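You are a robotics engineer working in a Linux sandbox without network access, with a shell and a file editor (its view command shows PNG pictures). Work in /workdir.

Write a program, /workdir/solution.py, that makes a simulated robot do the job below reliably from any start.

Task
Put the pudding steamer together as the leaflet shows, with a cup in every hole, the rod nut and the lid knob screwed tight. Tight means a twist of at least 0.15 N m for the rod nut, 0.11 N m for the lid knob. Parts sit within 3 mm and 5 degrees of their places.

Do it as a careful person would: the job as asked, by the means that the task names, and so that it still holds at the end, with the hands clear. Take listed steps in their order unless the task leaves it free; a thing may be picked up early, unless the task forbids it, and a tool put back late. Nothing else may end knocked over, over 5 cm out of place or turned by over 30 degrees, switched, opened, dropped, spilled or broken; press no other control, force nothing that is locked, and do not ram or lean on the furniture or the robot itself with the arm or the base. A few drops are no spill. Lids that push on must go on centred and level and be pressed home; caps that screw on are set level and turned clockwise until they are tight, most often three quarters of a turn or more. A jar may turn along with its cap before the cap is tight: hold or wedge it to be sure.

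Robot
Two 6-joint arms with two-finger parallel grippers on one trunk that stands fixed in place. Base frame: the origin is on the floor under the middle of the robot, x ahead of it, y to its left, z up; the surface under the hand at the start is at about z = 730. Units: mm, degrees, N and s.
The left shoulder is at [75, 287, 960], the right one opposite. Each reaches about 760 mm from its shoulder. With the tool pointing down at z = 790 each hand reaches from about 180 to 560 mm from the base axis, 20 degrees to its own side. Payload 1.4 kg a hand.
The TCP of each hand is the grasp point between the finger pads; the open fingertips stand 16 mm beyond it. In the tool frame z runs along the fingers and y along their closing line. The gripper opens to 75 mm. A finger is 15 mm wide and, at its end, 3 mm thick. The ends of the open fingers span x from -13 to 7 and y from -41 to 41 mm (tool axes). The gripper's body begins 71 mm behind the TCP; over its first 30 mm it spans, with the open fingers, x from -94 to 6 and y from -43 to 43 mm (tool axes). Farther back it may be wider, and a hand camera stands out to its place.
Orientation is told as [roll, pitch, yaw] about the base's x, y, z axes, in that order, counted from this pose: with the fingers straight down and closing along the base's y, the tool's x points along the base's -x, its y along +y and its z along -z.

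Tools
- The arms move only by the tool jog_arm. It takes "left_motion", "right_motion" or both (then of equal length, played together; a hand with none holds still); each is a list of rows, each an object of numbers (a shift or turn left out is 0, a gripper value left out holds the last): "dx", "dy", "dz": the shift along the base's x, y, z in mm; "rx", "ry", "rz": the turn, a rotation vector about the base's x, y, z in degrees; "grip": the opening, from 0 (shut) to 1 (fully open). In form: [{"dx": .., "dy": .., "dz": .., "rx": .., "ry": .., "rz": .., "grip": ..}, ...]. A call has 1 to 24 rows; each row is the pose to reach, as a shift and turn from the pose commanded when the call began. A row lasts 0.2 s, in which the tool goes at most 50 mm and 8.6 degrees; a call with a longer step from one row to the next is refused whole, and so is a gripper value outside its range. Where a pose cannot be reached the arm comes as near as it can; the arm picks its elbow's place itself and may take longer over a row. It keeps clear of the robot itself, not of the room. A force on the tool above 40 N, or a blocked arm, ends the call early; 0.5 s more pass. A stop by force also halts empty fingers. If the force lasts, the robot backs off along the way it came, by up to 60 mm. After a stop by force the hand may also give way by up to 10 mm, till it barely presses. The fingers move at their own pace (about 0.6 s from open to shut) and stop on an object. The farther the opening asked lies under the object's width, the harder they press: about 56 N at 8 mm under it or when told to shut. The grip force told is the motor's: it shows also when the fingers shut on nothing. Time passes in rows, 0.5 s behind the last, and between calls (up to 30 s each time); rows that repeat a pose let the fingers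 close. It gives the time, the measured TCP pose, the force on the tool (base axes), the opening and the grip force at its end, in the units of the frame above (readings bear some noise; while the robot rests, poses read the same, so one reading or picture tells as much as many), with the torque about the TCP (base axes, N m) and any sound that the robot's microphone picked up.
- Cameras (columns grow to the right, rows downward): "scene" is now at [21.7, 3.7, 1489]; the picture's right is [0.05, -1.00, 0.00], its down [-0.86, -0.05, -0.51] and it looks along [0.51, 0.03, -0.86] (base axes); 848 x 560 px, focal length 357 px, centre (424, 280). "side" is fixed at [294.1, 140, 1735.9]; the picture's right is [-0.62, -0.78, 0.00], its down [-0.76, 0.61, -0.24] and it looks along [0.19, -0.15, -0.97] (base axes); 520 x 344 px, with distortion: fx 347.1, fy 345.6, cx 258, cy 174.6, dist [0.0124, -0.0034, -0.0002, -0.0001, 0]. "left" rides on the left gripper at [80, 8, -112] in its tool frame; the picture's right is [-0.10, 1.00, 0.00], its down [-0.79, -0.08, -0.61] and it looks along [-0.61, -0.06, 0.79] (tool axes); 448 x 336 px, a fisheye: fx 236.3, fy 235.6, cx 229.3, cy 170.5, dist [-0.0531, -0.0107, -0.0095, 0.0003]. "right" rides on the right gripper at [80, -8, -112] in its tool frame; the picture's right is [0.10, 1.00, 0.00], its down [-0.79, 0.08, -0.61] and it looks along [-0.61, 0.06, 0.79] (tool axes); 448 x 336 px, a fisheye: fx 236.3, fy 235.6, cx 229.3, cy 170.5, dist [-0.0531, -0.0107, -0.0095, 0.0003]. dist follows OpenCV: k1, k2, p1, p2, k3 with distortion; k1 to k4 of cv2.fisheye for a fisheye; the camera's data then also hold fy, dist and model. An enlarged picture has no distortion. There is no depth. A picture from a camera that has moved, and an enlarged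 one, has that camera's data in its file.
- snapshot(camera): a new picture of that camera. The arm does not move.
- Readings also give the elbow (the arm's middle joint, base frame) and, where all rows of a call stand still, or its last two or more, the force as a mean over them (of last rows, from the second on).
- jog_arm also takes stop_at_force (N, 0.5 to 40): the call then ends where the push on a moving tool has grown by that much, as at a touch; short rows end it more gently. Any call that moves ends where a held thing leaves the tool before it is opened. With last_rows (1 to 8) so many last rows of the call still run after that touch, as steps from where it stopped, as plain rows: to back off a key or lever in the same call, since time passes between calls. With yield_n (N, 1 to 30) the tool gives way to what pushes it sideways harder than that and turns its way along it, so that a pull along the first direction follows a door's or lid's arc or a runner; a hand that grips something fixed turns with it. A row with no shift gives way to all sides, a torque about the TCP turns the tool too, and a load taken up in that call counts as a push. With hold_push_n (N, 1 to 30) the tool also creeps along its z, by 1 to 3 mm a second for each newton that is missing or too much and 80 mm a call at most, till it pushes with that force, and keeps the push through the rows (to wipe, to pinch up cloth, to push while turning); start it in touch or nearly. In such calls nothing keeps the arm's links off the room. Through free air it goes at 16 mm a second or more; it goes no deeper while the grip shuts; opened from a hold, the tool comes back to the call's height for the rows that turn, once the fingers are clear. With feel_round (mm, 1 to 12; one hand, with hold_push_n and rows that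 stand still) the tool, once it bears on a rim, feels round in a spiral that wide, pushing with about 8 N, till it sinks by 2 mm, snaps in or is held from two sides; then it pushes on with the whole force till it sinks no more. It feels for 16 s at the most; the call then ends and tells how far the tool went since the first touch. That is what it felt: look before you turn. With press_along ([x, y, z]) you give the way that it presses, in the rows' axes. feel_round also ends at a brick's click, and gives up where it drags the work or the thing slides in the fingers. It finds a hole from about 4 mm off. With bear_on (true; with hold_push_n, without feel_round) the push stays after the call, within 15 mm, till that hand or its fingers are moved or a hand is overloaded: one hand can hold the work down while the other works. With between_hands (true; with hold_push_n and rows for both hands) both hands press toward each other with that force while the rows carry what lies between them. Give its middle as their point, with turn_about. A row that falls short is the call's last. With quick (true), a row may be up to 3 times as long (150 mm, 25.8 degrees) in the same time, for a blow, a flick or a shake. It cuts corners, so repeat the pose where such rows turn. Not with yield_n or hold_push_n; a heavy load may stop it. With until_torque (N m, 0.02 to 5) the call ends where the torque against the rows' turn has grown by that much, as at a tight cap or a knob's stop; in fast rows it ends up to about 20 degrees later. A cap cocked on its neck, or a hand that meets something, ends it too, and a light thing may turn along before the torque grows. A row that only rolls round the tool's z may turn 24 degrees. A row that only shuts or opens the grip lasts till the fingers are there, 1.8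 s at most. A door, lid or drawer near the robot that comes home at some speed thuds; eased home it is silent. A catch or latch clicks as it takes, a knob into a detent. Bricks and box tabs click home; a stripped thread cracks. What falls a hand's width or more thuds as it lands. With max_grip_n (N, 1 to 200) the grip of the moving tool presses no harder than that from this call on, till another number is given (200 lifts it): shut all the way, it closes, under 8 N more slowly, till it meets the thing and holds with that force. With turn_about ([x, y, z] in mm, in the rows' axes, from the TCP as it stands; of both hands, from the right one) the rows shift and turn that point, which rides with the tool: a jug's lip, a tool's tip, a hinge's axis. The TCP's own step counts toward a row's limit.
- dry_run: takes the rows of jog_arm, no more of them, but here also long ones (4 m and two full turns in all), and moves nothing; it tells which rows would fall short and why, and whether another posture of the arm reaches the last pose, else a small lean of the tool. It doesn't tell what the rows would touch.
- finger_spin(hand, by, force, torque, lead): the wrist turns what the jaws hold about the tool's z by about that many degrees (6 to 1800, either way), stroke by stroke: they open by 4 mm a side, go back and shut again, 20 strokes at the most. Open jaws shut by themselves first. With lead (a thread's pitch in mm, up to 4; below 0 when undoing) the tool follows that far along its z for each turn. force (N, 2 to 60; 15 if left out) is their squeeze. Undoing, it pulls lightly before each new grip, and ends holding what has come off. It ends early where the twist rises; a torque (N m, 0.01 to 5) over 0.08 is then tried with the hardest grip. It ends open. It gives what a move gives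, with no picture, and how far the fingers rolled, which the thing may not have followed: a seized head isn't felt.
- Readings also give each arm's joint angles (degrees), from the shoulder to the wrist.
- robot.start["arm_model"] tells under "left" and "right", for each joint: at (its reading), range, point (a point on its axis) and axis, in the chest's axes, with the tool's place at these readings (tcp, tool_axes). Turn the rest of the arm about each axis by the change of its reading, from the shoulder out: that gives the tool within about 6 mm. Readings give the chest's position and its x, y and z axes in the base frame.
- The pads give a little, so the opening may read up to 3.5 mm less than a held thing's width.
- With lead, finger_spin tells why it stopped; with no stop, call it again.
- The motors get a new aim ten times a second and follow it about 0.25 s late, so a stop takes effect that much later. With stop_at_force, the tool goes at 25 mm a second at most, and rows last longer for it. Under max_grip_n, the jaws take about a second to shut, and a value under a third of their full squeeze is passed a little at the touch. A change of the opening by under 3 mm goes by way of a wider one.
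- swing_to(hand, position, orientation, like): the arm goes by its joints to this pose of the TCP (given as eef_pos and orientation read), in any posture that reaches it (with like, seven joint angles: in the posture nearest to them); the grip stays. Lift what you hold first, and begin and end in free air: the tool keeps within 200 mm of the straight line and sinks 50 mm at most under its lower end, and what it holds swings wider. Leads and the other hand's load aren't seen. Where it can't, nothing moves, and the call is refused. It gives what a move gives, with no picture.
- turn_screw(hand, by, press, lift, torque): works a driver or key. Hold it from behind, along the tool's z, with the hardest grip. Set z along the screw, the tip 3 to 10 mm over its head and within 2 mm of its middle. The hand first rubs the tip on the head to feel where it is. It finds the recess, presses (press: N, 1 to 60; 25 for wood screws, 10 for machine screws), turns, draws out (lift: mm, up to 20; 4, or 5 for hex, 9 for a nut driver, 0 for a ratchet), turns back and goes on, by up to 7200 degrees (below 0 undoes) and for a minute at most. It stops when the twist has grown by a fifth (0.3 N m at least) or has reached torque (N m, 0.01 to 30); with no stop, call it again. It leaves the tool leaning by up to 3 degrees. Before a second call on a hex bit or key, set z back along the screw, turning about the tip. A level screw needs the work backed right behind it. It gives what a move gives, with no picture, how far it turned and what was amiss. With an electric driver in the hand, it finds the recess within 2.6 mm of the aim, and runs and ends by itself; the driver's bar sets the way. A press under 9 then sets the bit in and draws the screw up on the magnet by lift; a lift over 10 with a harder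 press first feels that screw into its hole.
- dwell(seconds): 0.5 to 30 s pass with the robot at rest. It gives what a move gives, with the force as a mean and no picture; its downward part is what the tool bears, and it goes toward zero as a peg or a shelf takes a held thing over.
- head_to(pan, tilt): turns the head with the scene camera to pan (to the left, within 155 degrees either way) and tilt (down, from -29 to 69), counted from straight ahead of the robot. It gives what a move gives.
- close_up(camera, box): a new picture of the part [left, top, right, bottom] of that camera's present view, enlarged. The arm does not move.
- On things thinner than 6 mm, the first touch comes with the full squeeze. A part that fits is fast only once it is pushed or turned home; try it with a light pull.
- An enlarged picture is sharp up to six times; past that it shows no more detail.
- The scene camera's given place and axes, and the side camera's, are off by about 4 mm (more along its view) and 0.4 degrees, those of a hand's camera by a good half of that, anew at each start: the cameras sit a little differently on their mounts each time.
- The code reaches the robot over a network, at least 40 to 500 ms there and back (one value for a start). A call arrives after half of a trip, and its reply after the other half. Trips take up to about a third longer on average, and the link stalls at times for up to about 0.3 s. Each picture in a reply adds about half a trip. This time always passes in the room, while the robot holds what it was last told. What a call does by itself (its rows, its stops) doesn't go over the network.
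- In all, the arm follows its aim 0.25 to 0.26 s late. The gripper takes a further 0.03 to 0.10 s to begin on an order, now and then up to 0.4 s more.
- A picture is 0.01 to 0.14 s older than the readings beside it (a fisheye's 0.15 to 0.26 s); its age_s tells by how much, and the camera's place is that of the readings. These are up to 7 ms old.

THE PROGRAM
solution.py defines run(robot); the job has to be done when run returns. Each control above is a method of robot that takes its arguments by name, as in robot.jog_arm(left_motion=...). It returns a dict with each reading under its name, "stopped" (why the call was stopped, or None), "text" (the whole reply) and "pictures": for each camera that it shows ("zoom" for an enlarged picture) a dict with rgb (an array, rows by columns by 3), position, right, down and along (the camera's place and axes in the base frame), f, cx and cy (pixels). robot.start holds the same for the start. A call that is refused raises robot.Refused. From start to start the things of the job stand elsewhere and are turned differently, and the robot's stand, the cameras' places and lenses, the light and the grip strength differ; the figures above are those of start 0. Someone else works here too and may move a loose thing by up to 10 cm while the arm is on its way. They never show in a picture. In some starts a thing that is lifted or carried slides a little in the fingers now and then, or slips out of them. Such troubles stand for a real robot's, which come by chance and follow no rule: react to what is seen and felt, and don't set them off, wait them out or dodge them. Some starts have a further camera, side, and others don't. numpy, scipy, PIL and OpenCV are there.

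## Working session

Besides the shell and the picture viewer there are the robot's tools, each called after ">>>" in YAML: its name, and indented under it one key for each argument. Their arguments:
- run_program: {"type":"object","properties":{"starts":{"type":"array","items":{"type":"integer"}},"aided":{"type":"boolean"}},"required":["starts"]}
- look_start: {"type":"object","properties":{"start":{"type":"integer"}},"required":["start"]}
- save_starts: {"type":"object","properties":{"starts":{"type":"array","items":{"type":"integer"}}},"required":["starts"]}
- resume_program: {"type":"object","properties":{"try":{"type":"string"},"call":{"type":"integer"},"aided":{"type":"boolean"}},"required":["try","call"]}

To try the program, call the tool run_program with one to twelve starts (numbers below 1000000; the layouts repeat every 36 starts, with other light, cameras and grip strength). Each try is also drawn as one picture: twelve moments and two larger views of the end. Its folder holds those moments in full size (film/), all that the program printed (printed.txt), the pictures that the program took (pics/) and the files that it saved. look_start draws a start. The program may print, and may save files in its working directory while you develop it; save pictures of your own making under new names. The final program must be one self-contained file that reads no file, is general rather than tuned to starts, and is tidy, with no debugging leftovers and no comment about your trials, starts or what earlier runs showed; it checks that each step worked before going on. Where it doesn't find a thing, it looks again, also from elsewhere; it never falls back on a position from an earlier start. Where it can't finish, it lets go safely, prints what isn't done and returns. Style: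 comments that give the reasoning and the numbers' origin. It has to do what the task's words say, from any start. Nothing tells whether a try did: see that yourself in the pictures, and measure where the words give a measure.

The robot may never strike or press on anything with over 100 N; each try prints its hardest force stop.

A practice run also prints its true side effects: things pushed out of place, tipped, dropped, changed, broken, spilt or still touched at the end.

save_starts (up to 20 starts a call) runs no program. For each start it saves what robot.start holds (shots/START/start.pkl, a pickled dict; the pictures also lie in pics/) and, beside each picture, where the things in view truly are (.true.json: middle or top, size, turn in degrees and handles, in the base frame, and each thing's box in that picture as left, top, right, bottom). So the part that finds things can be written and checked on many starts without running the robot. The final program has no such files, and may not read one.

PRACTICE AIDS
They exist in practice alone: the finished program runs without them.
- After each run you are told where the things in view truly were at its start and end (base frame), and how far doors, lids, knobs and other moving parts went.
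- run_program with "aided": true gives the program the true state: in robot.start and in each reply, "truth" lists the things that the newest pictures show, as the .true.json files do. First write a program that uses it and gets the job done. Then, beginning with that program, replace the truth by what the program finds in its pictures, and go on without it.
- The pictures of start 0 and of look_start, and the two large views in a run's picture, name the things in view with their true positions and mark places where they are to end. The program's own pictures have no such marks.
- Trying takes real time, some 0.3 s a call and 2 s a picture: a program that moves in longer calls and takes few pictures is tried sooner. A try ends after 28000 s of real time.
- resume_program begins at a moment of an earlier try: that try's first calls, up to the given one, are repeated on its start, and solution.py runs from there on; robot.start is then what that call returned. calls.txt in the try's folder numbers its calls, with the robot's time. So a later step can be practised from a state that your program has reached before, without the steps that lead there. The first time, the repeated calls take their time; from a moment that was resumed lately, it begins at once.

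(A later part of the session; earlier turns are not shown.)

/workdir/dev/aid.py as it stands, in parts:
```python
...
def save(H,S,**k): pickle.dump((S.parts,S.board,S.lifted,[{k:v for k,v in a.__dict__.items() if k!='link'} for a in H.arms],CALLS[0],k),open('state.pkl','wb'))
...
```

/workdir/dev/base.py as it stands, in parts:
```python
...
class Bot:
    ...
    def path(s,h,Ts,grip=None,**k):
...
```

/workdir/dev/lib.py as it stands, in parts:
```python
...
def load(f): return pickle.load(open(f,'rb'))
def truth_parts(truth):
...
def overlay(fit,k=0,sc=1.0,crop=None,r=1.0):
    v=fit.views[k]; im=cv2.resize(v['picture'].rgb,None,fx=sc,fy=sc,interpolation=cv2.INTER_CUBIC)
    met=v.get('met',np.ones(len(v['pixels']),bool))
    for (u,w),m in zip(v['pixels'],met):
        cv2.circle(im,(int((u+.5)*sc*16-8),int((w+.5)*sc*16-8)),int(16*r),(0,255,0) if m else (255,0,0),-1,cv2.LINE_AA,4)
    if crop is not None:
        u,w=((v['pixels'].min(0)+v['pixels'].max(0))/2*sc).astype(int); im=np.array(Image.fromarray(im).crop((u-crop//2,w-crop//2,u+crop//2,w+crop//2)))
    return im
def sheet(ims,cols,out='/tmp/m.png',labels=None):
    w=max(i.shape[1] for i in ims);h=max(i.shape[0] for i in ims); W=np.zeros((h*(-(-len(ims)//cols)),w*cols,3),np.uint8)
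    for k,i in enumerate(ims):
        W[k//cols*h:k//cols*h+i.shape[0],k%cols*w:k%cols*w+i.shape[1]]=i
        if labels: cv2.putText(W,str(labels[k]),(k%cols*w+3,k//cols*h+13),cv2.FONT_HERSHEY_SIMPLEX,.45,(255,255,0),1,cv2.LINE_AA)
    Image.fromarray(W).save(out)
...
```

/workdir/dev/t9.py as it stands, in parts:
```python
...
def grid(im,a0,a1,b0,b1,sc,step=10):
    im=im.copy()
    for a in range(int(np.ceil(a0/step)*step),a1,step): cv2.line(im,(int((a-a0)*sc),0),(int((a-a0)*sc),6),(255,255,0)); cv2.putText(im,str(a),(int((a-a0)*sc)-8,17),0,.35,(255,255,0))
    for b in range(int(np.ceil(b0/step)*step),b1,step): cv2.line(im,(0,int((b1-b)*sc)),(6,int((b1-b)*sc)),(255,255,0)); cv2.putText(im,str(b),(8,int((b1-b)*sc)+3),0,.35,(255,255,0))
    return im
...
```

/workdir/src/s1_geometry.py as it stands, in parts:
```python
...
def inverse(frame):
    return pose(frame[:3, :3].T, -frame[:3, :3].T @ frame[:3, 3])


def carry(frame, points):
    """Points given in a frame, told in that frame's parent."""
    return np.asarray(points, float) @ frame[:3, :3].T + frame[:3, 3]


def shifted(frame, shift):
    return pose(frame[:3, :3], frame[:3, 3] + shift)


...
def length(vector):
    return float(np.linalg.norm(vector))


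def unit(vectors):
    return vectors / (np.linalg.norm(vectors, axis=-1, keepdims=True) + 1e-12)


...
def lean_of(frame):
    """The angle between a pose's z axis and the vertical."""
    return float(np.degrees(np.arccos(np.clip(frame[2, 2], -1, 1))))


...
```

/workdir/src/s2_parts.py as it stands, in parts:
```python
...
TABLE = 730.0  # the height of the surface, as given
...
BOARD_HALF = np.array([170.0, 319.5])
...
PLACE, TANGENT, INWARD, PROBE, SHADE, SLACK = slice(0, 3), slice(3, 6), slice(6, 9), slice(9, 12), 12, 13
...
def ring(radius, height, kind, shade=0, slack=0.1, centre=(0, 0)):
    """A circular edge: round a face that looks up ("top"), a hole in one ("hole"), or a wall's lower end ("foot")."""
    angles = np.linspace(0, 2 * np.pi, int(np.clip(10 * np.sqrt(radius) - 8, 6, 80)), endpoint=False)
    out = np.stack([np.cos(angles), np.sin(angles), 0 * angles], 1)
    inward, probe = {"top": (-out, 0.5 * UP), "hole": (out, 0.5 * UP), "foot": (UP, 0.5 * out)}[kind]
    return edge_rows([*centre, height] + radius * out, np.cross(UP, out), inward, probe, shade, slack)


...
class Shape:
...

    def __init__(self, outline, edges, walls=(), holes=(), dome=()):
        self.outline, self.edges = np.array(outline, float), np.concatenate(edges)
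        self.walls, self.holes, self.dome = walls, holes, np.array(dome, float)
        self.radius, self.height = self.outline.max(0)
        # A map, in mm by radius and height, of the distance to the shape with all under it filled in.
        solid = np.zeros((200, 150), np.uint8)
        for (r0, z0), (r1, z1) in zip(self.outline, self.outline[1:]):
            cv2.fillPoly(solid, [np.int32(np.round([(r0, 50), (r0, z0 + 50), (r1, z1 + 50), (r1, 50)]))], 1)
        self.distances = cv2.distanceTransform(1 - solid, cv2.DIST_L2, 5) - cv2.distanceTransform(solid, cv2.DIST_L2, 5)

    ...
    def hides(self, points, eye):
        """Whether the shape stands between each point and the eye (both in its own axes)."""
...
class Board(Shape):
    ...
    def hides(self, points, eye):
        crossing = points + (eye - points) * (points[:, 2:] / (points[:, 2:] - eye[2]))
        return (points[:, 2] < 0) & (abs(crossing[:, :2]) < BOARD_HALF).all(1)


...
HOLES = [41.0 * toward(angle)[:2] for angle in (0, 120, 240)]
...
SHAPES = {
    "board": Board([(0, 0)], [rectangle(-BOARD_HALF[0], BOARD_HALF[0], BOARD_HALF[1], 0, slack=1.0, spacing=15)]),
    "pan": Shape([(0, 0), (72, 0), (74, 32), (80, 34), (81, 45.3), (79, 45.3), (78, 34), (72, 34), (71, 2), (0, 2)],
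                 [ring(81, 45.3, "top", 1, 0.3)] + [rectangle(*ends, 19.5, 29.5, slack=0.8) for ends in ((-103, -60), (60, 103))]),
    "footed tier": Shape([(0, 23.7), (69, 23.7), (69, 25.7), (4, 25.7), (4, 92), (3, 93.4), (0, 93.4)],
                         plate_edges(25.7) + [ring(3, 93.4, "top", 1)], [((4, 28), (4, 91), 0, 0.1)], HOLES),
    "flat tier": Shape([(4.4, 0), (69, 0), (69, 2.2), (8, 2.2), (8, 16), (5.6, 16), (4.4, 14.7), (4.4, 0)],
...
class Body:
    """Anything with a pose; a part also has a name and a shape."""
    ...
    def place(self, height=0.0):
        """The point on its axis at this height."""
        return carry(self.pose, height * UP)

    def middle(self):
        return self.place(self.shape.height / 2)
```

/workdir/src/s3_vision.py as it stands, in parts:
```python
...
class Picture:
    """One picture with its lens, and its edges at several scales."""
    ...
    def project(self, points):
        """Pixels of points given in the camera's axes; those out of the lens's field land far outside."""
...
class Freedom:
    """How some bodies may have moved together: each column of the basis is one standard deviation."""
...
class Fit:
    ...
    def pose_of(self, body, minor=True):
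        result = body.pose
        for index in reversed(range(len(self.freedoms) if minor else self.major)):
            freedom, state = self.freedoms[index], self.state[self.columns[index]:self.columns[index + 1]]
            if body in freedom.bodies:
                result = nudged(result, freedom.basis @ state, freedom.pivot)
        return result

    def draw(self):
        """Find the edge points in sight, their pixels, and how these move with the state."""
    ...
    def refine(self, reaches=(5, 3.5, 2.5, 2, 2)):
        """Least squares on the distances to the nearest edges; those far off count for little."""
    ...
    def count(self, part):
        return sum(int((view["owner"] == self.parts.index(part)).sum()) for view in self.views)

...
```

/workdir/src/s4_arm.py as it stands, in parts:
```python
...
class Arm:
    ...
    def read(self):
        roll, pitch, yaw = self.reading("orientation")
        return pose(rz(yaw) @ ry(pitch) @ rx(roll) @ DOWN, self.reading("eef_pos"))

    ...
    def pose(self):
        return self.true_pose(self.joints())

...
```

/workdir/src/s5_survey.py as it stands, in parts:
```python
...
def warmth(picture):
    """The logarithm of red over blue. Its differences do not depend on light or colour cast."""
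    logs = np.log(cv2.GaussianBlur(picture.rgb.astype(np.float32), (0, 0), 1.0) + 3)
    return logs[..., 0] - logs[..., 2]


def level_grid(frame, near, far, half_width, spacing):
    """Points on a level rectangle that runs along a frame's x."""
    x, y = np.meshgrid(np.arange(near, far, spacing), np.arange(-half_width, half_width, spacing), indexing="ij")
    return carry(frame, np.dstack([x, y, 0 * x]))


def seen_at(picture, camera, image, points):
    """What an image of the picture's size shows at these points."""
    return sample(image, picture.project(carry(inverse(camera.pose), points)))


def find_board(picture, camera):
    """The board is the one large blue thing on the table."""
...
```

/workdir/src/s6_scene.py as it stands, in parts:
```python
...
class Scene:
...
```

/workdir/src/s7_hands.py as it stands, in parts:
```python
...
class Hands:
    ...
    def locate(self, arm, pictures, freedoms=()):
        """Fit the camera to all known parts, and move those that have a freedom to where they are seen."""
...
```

View /tmp/m.png

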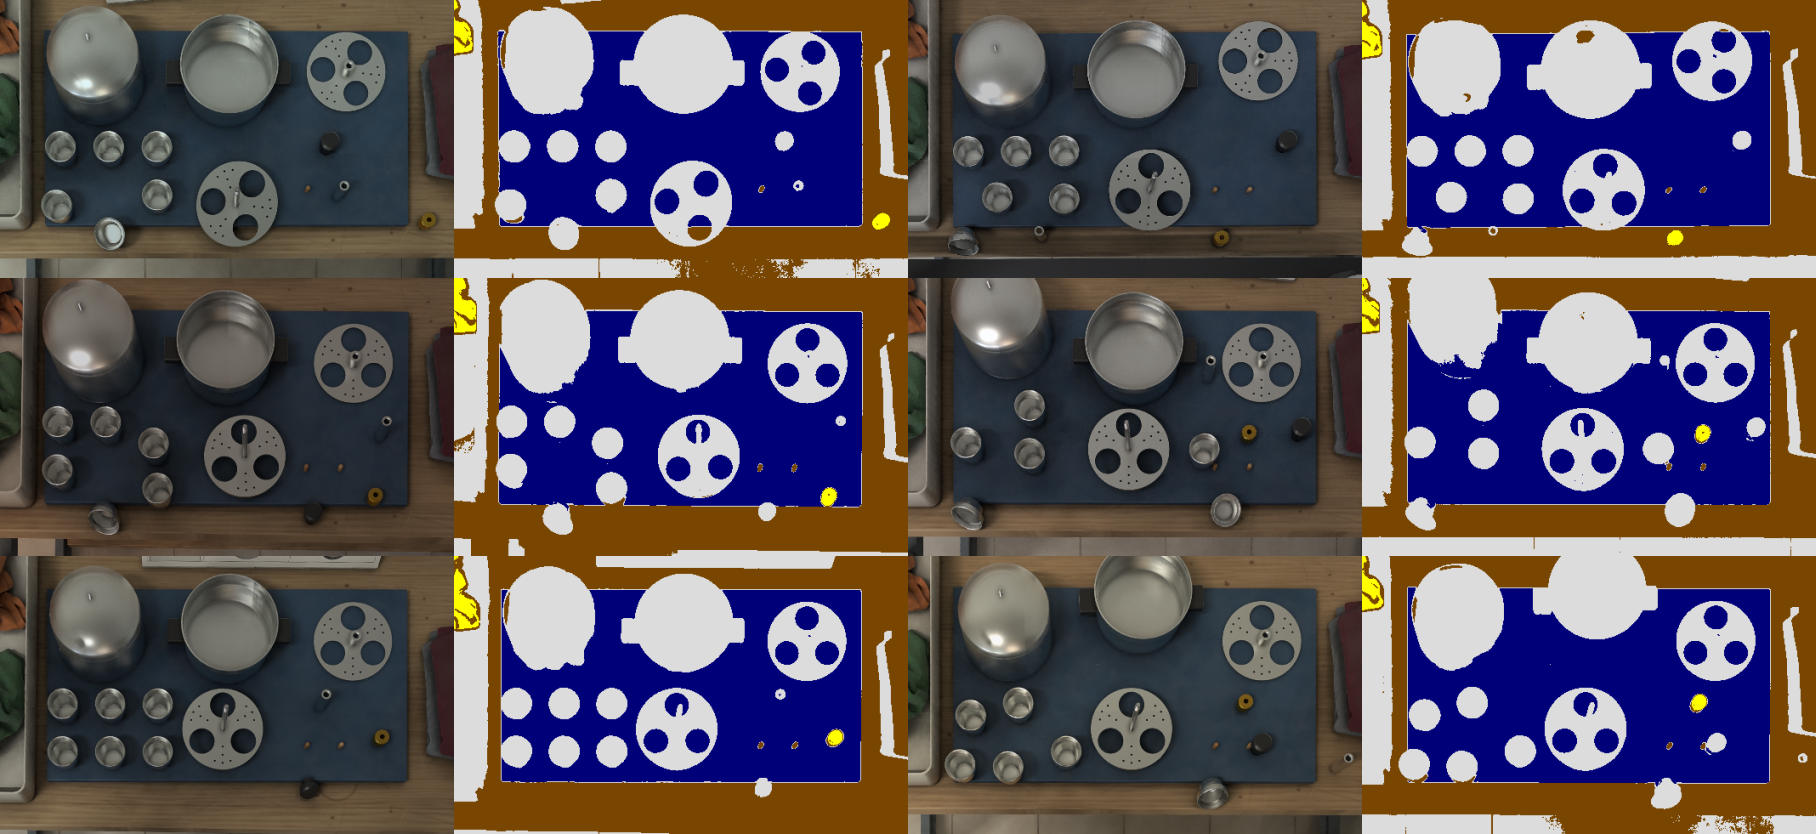

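```bash
cd /workdir && python - <<'E'
s=open('src/s2_parts.py').read()
s=s.replace('''    def __init__(self, outline, edges, walls=(), holes=(), dome=()):
''','''    def __init__(self, outline, edges, walls=(), holes=(), dome=(), feet=()):
''')
s=s.replace('''        self.radius, self.height = self.outline.max(0)
''','''        self.radius, self.height = self.outline.max(0)
        self.skin = np.concatenate([ring(*corner, "top")[:, PLACE] for corner in [*outline, *feet] if corner[0]] or [[UP]])
''')
s=s.replace('''[((4, 28), (4, 91), 0, 0.1)], HOLES),''','''[((4, 28), (4, 91), 0, 0.1)], HOLES, feet=[(58, 0)]),''')
s=s.replace('''    def middle(self):
        return self.place(self.shape.height / 2)
''','''    def middle(self):
        return self.place(self.shape.height / 2)

    def skin(self):
        return carry(self.pose, self.shape.skin)
''')
open('src/s2_parts.py','w').write(s)
s=open('src/s5_survey.py').read()
s=s[:s.index('# ----',0)] if '# ----' in s else s
s+='''

STOCK = {"pan": 1, "lid": 1, "footed tier": 1, "flat tier": 1, "cup": 6, "knob": 1, "tube": 1, "nut": 1}
LARGE = ("pan", "lid", "footed tier", "flat tier")
# The height of the face that shows as a patch of colour; steel walls only mirror what they stand on.
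FACES = {"pan": 40, "lid": 62, "footed tier": 26, "flat tier": 2, "cup": 28, "knob": 22, "tube": 38, "nut": 14}
PERIODS = {"pan": 180, "footed tier": 120, "flat tier": 120}  # after this turn they look the same again
RESTING_LEANS = {"cup": (69, 180), "knob": (70, 90, 180), "tube": (90, 180), "nut": (90, 180)}  # besides upright


class Survey:
    """The search for parts in one picture."""

    def __init__(self, scene, picture, camera, known):
        self.scene, self.picture, self.camera, self.known = scene, picture, camera, list(known)
        self.eye = camera.pose[:3, 3]
        self.grid = level_grid(scene.board.pose, -BOARD_HALF[0] - 85, BOARD_HALF[0] + 130, BOARD_HALF[1] + 110, 2.0)
        view = seen_at(picture, camera, warmth(picture), self.grid)
        # Against the board, grey things measure 0.17 to 0.6, the wood 0.86 and brass over 1.3. The opening
        # takes away the grey seam in which the board's blue and the wood's brown mix.
        view -= np.median(view[scene.ground(self.grid) > TABLE])
        self.grey = cv2.morphologyEx(np.float32((view > 0.17) & (view < 0.6)), cv2.MORPH_OPEN, np.ones((2, 2)))
        self.brass = np.float32(view > 1.3)
        for part in known:
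            self.explain(part)

    def cover(self, part):
        """The cells of the grid that a part hides."""
        points = part.skin()
        points = self.eye + (points - self.eye) * (self.grid[0, 0, 2] - self.eye[2]) / (points[:, 2:] - self.eye[2])
        cells = (points - self.grid[0, 0]) @ self.scene.board.pose[:3, 1::-1] / 2
        mask = cv2.fillConvexPoly(np.zeros_like(self.grey), cv2.convexHull(np.int32(np.round(cells))), 1)
        return cv2.dilate(mask, np.ones((3, 3)))

    def explain(self, part):
        rest = 1 - self.cover(part)
        self.grey, self.brass = self.grey * rest, self.brass * rest

    def patches(self, mask, radii):
        """The middles of round patches with these radii, the clearest first."""
        merit = np.zeros_like(mask)
        for radius in radii:
            reach = np.hypot(*np.mgrid[-radius - 6:radius + 7, -radius - 6:radius + 7]) * 2
            disc, halo = np.float32(reach < radius), np.float32((reach > 1.25 * radius + 2) & (reach < 1.25 * radius + 12))
            merit = np.maximum(merit, np.sqrt(radius) * cv2.filter2D(mask, -1, disc / disc.sum() - 1.2 * halo / halo.sum()))
        for _ in range(16):
            cell = np.unravel_index(merit.argmax(), merit.shape)
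            if merit[cell] < 0.6:
                return
            near = np.linalg.norm(self.grid - self.grid[cell], axis=2) < 1.2 * max(radii)
            merit[near] = 0
            yield self.grid[cell], near

    def settle(self, part):
        """Slide a part along the line of sight till it rests on what is under it."""
        sight = unit(part.middle() - self.eye)
        shifts = np.arange(-40, 60, 1.0)[:, None] * sight / -sight[2]
        skin = part.skin()
        points = skin[skin[:, 2] < skin[:, 2].min() + 14] + shifts[:, None]
        gaps = (points[..., 2] - self.scene.ground(points)).min(1)
        first = np.argmax(gaps < 0.5)
        part.pose = shifted(part.pose, shifts[first] + max(gaps[first], -0.5) * sight / -sight[2])
        return part

    def guesses(self, name, point):
        """A part in all the ways it may lie, with its patch of colour on the line of sight through the point."""
        turns = [rz(yaw) for yaw in range(0, PERIODS.get(name, 1), 12)]
        if name not in LARGE:
            turns += [rx(180)] + [rz(way) @ ry(lean) for lean in (22, 45, 70, 90, 112) for way in range(0, 360, 24)]
        for axes in turns:
            middle = SHAPES[name].height / 2
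            face = middle * axes[:, 2] + (FACES[name] - middle) * abs(axes[2, 2]) * UP
            yield self.settle(Body(pose(axes, point - face), name))

    def fit(self, part, doubt):
        near = [other for other in self.known if length(other.place() - part.place()) < 200]
        return Fit([self.picture], self.camera, [part], [Freedom([part], doubt, part.middle())], near + [self.scene.board])

    def adjust(self, part):
        """Bring a part that is placed within a few mm onto its edges. Returns the share of them that it meets."""
        straddles = np.ptp(self.scene.ground(part.skin())) > 0
        upright = abs(part.pose[2, 2]) > 0.999 and not (straddles and part.name == "footed tier")
        lean = 0 if upright else 7
        for search in (True, False):
            fit = self.fit(part, [2.5, 2.5, 0, lean, lean, 6 if part.name in PERIODS else lean])
            fit = (fit.search() if search else fit).refine()
            part.pose = fit.pose_of(part)
            self.settle(part)
        part.doubt = np.array([1, 1, 0.3 + lean / 7, 0.2 + lean / 2, 0.2 + lean / 2, 1 + lean / 2])
        return fit.support(part)

    def oddness(self, part):
        """How much speaks against a part's lying this way: parts mostly stand, and lean only on the board's edge."""
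        ground = self.scene.ground(part.skin())
        if part.pose[2, 2] > 0.999:
            return 0.2 * (part.place()[2] - self.scene.ground(part.place()) > 4)
        rests = any(abs(lean_of(part.pose) - lean) < 10 for lean in RESTING_LEANS.get(part.name, ()))
        return 0.06 if rests or np.ptp(ground) > 0 else 0.15

    def recognise(self, names, point, patch):
        """The part that best explains a patch of colour, and how well."""
        found = []
        for name in names:
            reach = 24 if name in LARGE else 12
            steps = np.array(list(itertools.product(np.arange(-reach, reach + 1, 2.0), repeat=2)))
            ranked = []
            for part in self.guesses(name, point):
                fit = self.fit(part, [1, 1, 0, 0, 0, 0])
                fit.draw()
                scores = fit.score(steps, 2)
                part.pose = shifted(part.pose, [*steps[scores.argmax()], 0])
                ranked.append((scores.max(), part))
            for part in {ranked[0][1], *(part for _, part in sorted(ranked, key=lambda entry: -entry[0])[:3])}:
                support = self.adjust(part)
                left_over = (patch * (1 - self.cover(part))).sum() / (patch.sum() + 10)
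                found.append((support - left_over - self.oddness(part), part))
                self.log(part, support, left_over)
        return max(found, key=lambda entry: entry[0])

    def log(self, *words):
        pass

    def search(self, wanted):
        """Look for these parts, the large ones first, as they may hide the others. Returns those found."""
        found = []
        for names, colour, radii in ((LARGE, "grey", (70,)), (("nut",), "brass", (11,)), (("cup", "knob", "tube"), "grey", (8, 15, 24))):
            for point, near in self.patches(getattr(self, colour), radii):
                missing = [name for name in names if wanted.count(name) > [part.name for part in found].count(name)]
                patch = getattr(self, colour) * near
                if missing and patch.sum() > 5:
                    merit, part = self.recognise(missing, point, patch)
                    self.log(part, merit)
                    if merit > 0.4:
                        found.append(part)
                        self.known.append(part)
                        self.explain(part)
        return found
'''
open('src/s5_survey.py','w').write(s)
E
cat > dev/sv.py <<'E'
from lib import *
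import glob
def score(found,truth):
    T=[p for p in truth_parts(truth) if p.name!='board']; rows=[]
    for t in T:
        c=[f for f in found if f.name==t.name and length((f.middle()-t.centre)[:2])<25]
        rows.append((t,c[0] if c else None))
    off=np.median([f.middle()-t.centre for t,f in rows if f],axis=0)*[1,1,0]; out=[]
    for t,f in rows:
        if not f: out.append(f'MISSING {t.name}{t.centre}'); continue
        e=f.middle()-t.centre-off; l=lean_of(f.pose); l=min(l,180-l) if t.name=='tube' else l
        if length(e[:2])>2 or abs(e[2])>2 or abs(l-t.tilt)>3 or t.tilt>2: out.append(f'{t.name}{e} lean {l:.0f}/{t.tilt}')
    out+=[f'FALSE {f.name}{f.middle()}' for f in found if f not in [r[1] for r in rows]]
    return off,np.sqrt(np.mean([length((f.middle()-t.centre-off)[:2])**2 for t,f in rows if f])),out
def run(k,verbose=False,cal=True):
    d=load(glob.glob(f'/workdir/runs/*_start{k}/survey.pkl')[0]); w=Picture(d['wide']); m=Picture(d['mosaic']); cam=Body(w.pose); S=Scene(None); b=S.board=find_board(w,cam); t0=time.time()
    f=Fit([m],cam,[b],[Freedom([b],[3,3,0,0,0,.5])]+[Freedom([cam],[0,0,5,.4,.4,0])]*cal).search().refine(); b.pose,cam.pose=f.pose_of(b),f.pose_of(cam)
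    V=Survey(S,m,cam,[]); best=[]
    def log(p,*a):
        if len(a)==1: best.append(f'{p.name[:3]}{a[0]:.2f}')
        if verbose: print('   '*len(a),p.name,p.middle(),round(lean_of(p.pose)),np.array(a))
    V.log=log
    found=V.search([n for n,c in STOCK.items() for _ in range(c)]); off,rms,out=score(found,d['truth'])
    print(k,f'{time.time()-t0:.0f}s',off[:2],f'rms {rms:.1f}',' '.join(best)); print('      ','; '.join(out))
    f=Fit([m],cam,found+[b],[Freedom([cam],[1e-3,0,0,0,0,0])]).refine((2,)); return overlay(f,0,1,r=1.3)
if __name__=='__main__':
    for k in sys.argv[1:]: im=run(k,len(sys.argv)==2)
    Image.fromarray(im).save('/tmp/m.png')
E
cd dev; (python sv.py 36 37 39 40 44 46 > /tmp/a.txt 2>&1 &); python sv.py 48 50 51 52 53 55; sleep 8; cat /tmp/a.txt
```

```text
48 12s [-2.48  2.39] rms 1.0 lid0.86 pan0.53 foo0.92 fla0.01 fla0.80 nut0.92 cup0.84 cup0.83 cup0.82 cup0.78 cup0.81 cup0.82 kno0.72 tub-0.22 tub0.78
       cup[1.69 0.81 0.37] lean 68/70; cup[0.   0.03 1.06] lean 23/24
50 14s [-4.24 11.73] rms 1.0 pan0.54 lid0.69 foo0.85 fla0.81 nut0.84 cup0.83 cup0.87 cup0.82 cup0.85 cup0.76 cup0.82 kno0.53 tub0.12 tub0.26 tub0.00 tub-0.05 tub0.14 tub0.10 tub0.31 tub0.07 tub-0.09
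       MISSING tube[ 408. -140.  762.]; cup[-0.08 -0.83  1.44] lean 21/22; knob[-1.24  1.79  9.67] lean 18/0
51 15s [-2.01  2.22] rms 0.9 lid0.68 pan0.55 foo0.91 fla0.88 nut0.92 cup0.87 cup0.85 cup0.82 cup0.84 cup0.78 cup0.81 kno0.33 tub0.28 tub-0.12 kno-0.13 tub0.63 kno-0.04 kno0.20 kno-0.18 kno0.08 kno-0.20
       nut[ 1.89 -1.08  0.18] lean 2/0; MISSING knob[ 320. -212.  745.]
52 19s [-5.87  6.16] rms 1.0 foo0.88 lid0.69 fla0.82 pan0.28 pan0.66 nut0.95 cup0.79 cup0.78 cup0.78 cup0.80 cup0.81 cup0.31 kno0.63 cup0.14 cup0.13 cup0.15 cup0.16 cup0.17 cup0.06 cup-0.06 cup0.15 cup0.12
       MISSING tube[ 370. -257.  750.]; cup[ 0.   -0.02  1.95] lean 23/24; MISSING cup[368.  56. 751.]; lid[ 2.06  0.   -1.  ] lean 0/0
53 14s [ 5.65 -0.31] rms 2.8 lid0.83 fla0.88 foo0.90 pan0.76 nut0.91 cup0.84 cup0.85 cup0.89 cup0.78 cup0.83 cup0.47 kno0.73 tub0.27 tub-0.17 tub-0.22 tub0.01 tub-0.26 tub-0.03 tub0.08 tub0.26 tub0.25
       MISSING tube[ 373. -479.  750.]; flat tier[-1.6  -1.25  0.  ] lean 0/0; cup[-7.73  0.7  -5.35] lean 0/70; lid[ 3.27 -0.48 -1.  ] lean 0/0; knob[-2.06 -0.09 -0.4 ] lean 0/0
55 11s [-1.57 -4.66] rms 2.0 pan0.52 lid0.67 fla0.85 foo0.89 nut0.95 cup0.85 cup0.85 cup0.78 cup0.82 cup0.78 cup0.30 kno0.69 cup0.45 tub-0.19 tub-0.07 tub-0.21 tub-0.05 tub-0.10 tub0.23 tub0.12 tub-0.35
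       MISSING tube[ 337. -352.  750.]; cup[-5.11  4.35  0.96] lean 62/70
36 13s [-5.11  5.15] rms 1.2 lid0.67 pan0.78 foo0.97 fla0.87 nut0.79 cup0.82 cup0.89 cup0.86 cup0.87 cup0.86 cup0.79 kno0.30 kno0.71 tub0.13 tub-0.15 tub-0.07 tub0.10 tub0.15 tub-0.06 tub0.65
       nut[ 2.49 -1.17 -0.15] lean 0/0
37 11s [5.8  6.52] rms 1.5 pan0.74 lid0.79 fla0.87 foo0.62 nut0.96 cup0.87 cup0.82 cup0.86 cup0.85 cup0.81 cup0.81 kno0.73 tub-0.05 tub0.17 tub-0.07 tub-0.11 tub-0.03 tub0.09 tub-0.11 tub0.66
       footed tier[-4.31  0.26 11.01] lean 7/9; cup[ 0.06 -0.52 -0.06] lean 22/23; lid[ 2.51  0.81 -1.  ] lean 0/0
39 17s [ 0.21 -5.62] rms 0.7 lid0.73 pan0.59 fla0.86 foo0.95 nut0.92 cup0.81 cup0.75 cup0.86 cup0.87 cup0.82 kno0.79 cup0.36 cup0.25 tub0.08 cup0.22 cup0.23 cup0.43 tub0.30 tub-0.20 tub0.09 tub-0.09
       MISSING tube[229.  94. 750.]; MISSING cup[219. 228. 751.]; FALSE cup[ 489.05 -162.98  768.68]
40 13s [-2.35  2.12] rms 1.4 pan0.56 lid0.64 fla0.81 foo0.96 nut0.90 cup0.83 cup0.81 cup0.75 cup0.80 cup0.77 cup0.81 kno0.68 tub0.07 tub0.01 tub-0.16 tub0.14 tub-0.07 tub-0.09 tub0.07 tub0.11 tub-0.68
       MISSING tube[ 328. -250.  762.]; flat tier[2.82 0.02 0.  ] lean 0/0; cup[-1.56 -0.71  0.22] lean 23/23
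44 13s [5.26 2.83] rms 2.1 pan0.53 lid0.37 foo0.94 fla0.87 lid0.32 lid0.40 nut0.97 cup0.81 cup0.78 cup0.74 cup0.73 cup0.75 cup0.40 kno0.68 tub0.31 tub-0.02 tub-0.27 tub-0.17 tub0.55
       flat tier[2.57 0.22 0.  ] lean 0/0; cup[-6.19 -0.88 -5.35] lean 0/70; MISSING lid[696. 260. 791.]; FALSE lid[886.77 128.61 778.  ]
46 13s [-3.54  4.16] rms 2.9 lid0.62 pan0.54 fla0.85 foo0.90 nut0.42 cup0.76 cup0.69 cup0.81 cup0.82 cup0.81 cup0.81 kno0.45 tub0.09 tub-0.27 tub0.03 tub-0.38 tub0.24 tub-0.25 tub-0.36 tub0.61
       tube[ 7.4  -5.9   1.42] lean 28/0; nut[-1.23  0.   -3.15] lean 0/90; knob[ 2.51 -3.2   2.19] lean 17/0
```

```bash
cd /workdir/dev && cat > /tmp/t.py <<'E'
import sys; sys.path.insert(0,'/workdir/dev')
from sv import *
ims=[];lab=[]
for k,names in ((39,['tube','cup']),(52,['tube','cup']),(53,['tube','cup']),(55,['tube','cup']),(44,['cup','knob']),(51,['knob']),(50,['tube','knob']),(46,['tube','nut','knob']),(40,['tube']),(48,['cup'])):
    d=load(f'/workdir/runs/028_start{k}/survey.pkl'); m=Picture(d['mosaic']); wm=warmth(m); cb=np.percentile(wm,8)
    for t in truth_parts(d['truth']):
        if t.name in names and (t.name!='cup' or t.tilt>60):
            u,v=m.project(carry(inverse(m.pose),t.centre)).astype(int); c=np.array(Image.fromarray(m.rgb).crop((u-70,v-70,u+70,v+70)))
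            g=cv2.applyColorMap(np.uint8(np.clip((wm[v-70:v+70,u-70:u+70]-cb)/1.2,0,1)*255),cv2.COLORMAP_TURBO)[...,::-1]
            ims+=[cv2.resize(np.uint8(np.clip(c*1.7,0,255)),None,fx=2,fy=2,interpolation=cv2.INTER_CUBIC)]; lab+=[f'{k} {t.name}']
sheet(ims,6,labels=lab)
E
rm -f /tmp/m.png; python /tmp/t.py
```

```text
(no output)
```

View /tmp/m.png

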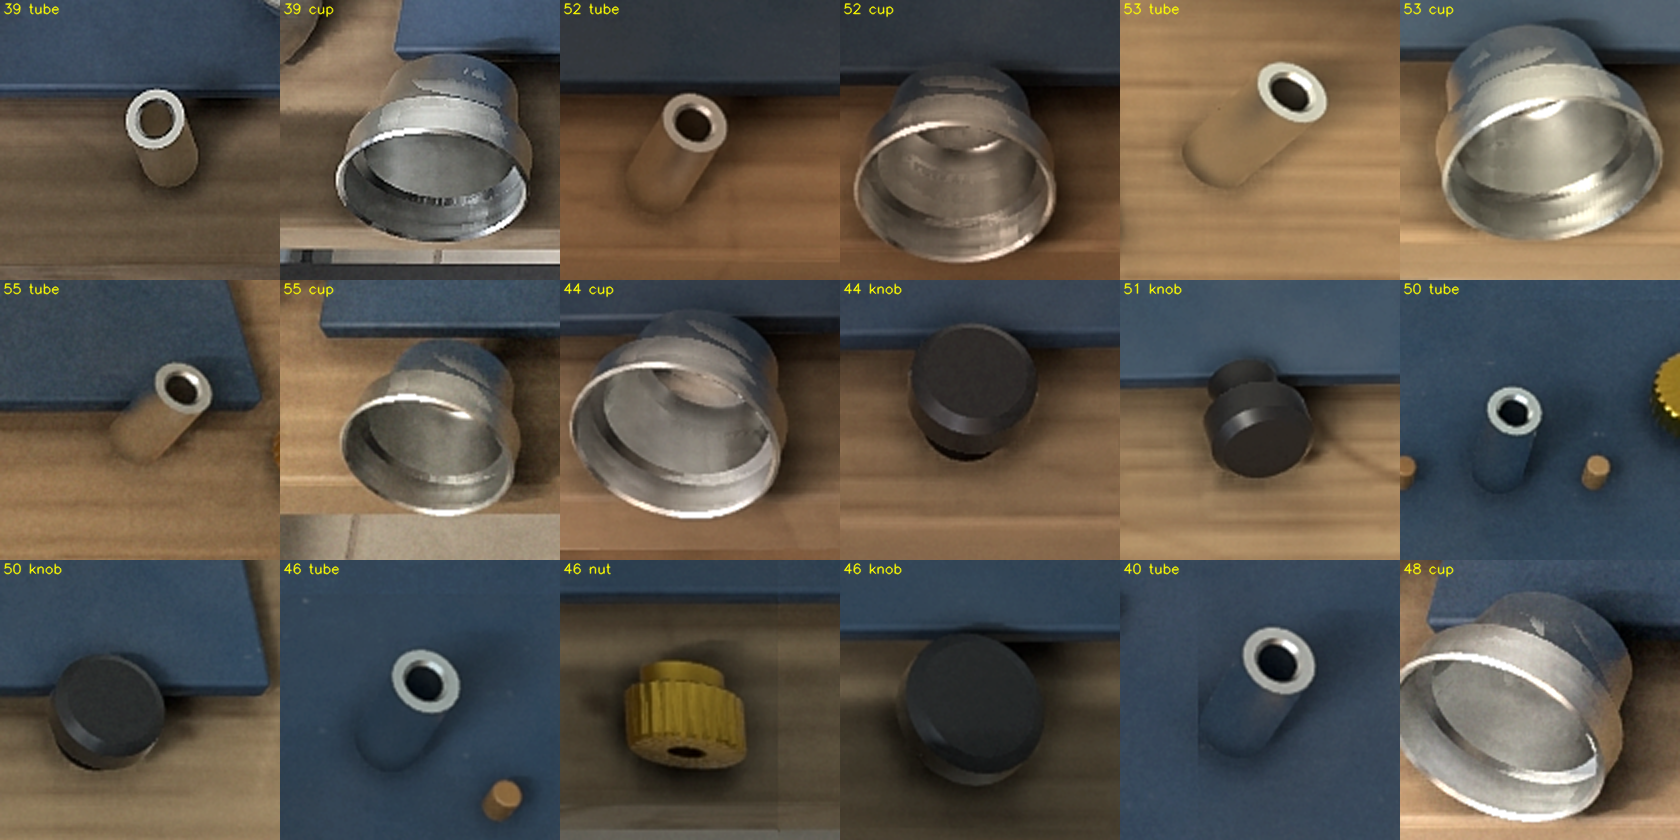

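```bash
cd /workdir/dev && python sv.py 44 | grep -v 'cup\|tube\|knob\|nut' | awk '$1=="pan"||$1=="lid"' | head -24; python - <<'E'
from PIL import Image
import glob,pickle,numpy as np
im=Image.open('/tmp/m.png').crop((100,150,1100,750))
fs=sorted(glob.glob('/workdir/runs/012_start10/*held.jpg'))[:1]+sorted(glob.glob('/workdir/runs/012_start10/00*locate.jpg'))[2:3]
W=Image.new('RGB',(1900,1050)); W.paste(im,(0,0)); W.paste(Image.open('/workdir/runs/010_start1/z_footed.png'),(1010,0))
for i,f in enumerate(fs): W.paste(Image.open(f).crop((0,0,900,448)),(i*950,600))
W.save('/tmp/m.png')
E
```

```text
       pan [698.8   41.55 764.65] 0 [0.49 0.  ]
       pan [698.78  41.52 764.65] 0 [0.52 0.  ]
       pan [698.8   41.56 764.65] 0 [0.53 0.  ]
       lid [688.14  35.7  790.  ] 0 [0.41 0.03]
    pan [698.8   41.56 764.65] 0 [0.53]
       lid [700.5  267.16 790.  ] 0 [0.37 0.  ]
    lid [700.5  267.16 790.  ] 0 [0.37]
       lid [487.58   5.73 790.  ] 0 [0.16 0.  ]
       lid [ 659.17 -158.05  790.  ] 0 [0.15 0.  ]
       lid [889.67 -30.45 778.  ] 0 [0.34 0.  ]
    lid [889.67 -30.45 778.  ] 0 [0.34]
       lid [886.88 128.49 778.  ] 0 [0.5  0.09]
    lid [886.88 128.49 778.  ] 0 [0.41]
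```

View /tmp/m.png

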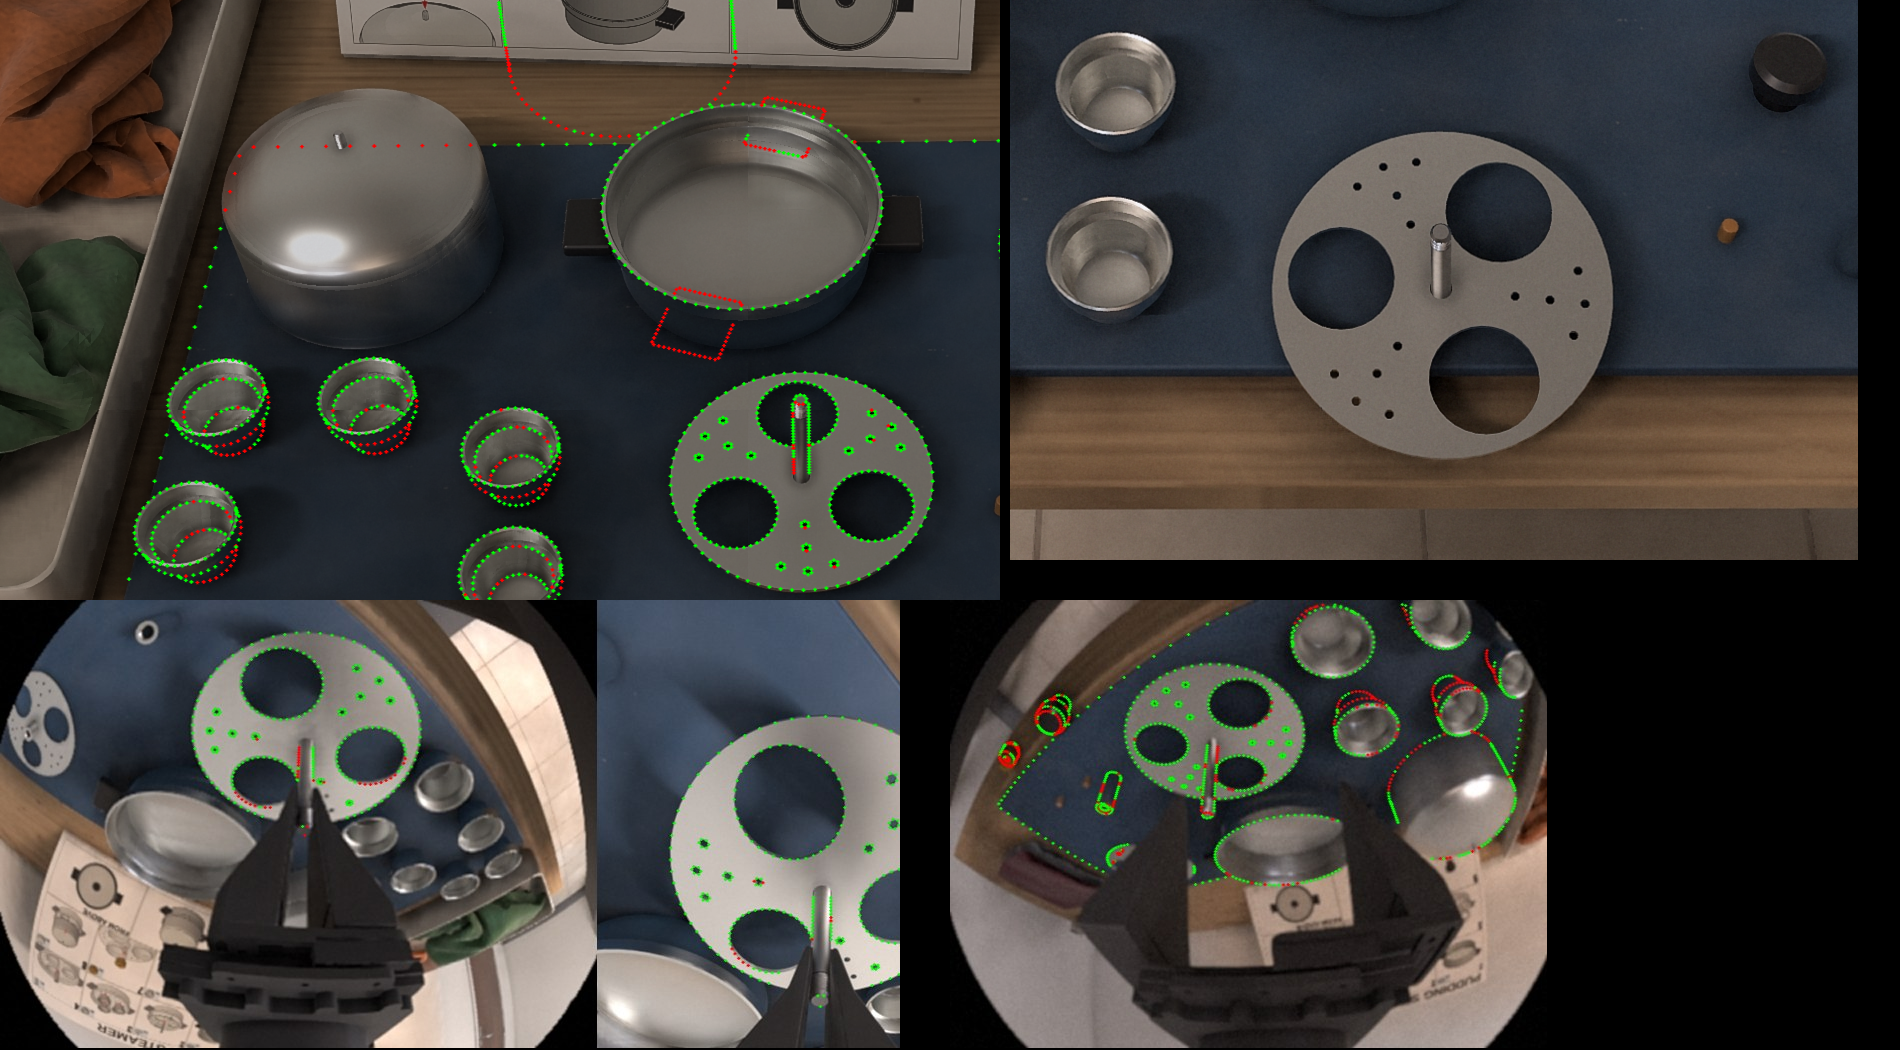

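```bash
cd /workdir/dev && cat > /tmp/t.py <<'E'
import sys; sys.path.insert(0,'/workdir/dev')
from lib import *
import glob
def ns(p):
    s=p.slopes; lit=p.rgb.max(2)>8; return np.percentile(np.linalg.norm(s,axis=2)[lit],[25,50]).round(2), int(np.median(p.rgb[lit]))
for k in (36,37,39,40,44,46,48,50,51,52,53,55):
    d=load(f'/workdir/runs/028_start{k}/survey.pkl'); print(k,ns(Picture(d['mosaic'])),end=' ')
    if k<56: 
        st=load(f'/workdir/shots/{k-36}/start.pkl'); print('hand',ns(Picture(st['pictures']['left'])),ns(Picture(st['pictures']['right'])))
for f in sorted(glob.glob('/workdir/runs/012*/0[0-4]9*.pkl'))+sorted(glob.glob('/workdir/runs/025*/00[15]*.pkl')):
    print(f[-30:],[ns(Picture(p)) for p in load(f)['pics']])
E
python /tmp/t.py
```

```text
36 (array([0.36, 0.66]), 64) hand (array([1.07, 1.7 ]), 54) (array([0.85, 1.48]), 69)
37 (array([0.54, 0.87]), 70) hand (array([0.56, 1.06]), 39) (array([0.57, 1.2 ]), 49)
39 (array([0.51, 0.83]), 55) hand (array([0.62, 1.35]), 46) (array([0.66, 1.25]), 50)
40 (array([0.41, 0.66]), 54) hand (array([1.03, 1.92]), 71) (array([0.99, 2.  ]), 78)
44 (array([0.4 , 0.67]), 61) hand (array([0.64, 1.14]), 76) (array([0.55, 1.17]), 57)
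46 (array([0.33, 0.54]), 42) hand (array([1.09, 1.94]), 56) (array([0.77, 1.7 ]), 71)
48 (array([0.66, 0.98]), 70) hand (array([0.77, 1.63]), 107) (array([0.58, 1.28]), 67)
50 (array([0.48, 0.77]), 59) hand (array([0.76, 1.63]), 104) (array([0.59, 1.29]), 61)
51 (array([0.33, 0.66]), 63) hand (array([0.72, 1.44]), 77) (array([0.76, 1.47]), 58)
52 (array([0.34, 0.57]), 45) hand (array([0.7 , 1.34]), 78) (array([0.6 , 1.26]), 65)
53 (array([0.35, 0.64]), 70) hand (array([0.71, 1.62]), 88) (array([1.15, 1.87]), 60)
55 (array([0.71, 1.06]), 51) hand (array([0.77, 1.48]), 89) (array([0.58, 1.14]), 56)
uns/012_start10/009_locate.pkl [(array([0.85, 1.9 ]), 75), (array([0.5 , 0.76]), 78)]
uns/012_start10/019_locate.pkl [(array([0.65, 1.3 ]), 60), (array([0.45, 0.68]), 71)]
uns/012_start10/029_locate.pkl [(array([0.93, 1.5 ]), 58), (array([0.72, 1.02]), 60)]
uns/012_start10/039_locate.pkl [(array([0.62, 1.21]), 57), (array([0.46, 0.71]), 78)]
uns/012_start10/049_locate.pkl [(array([0.6 , 1.03]), 65), (array([0.39, 0.54]), 90)]
uns/025_start10/001_locate.pkl [(array([0.53, 0.9 ]), 46), (array([0.42, 0.61]), 66)]
uns/025_start10/005_locate.pkl [(array([0.66, 1.22]), 93), (array([0.47, 0.71]), 187)]
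```

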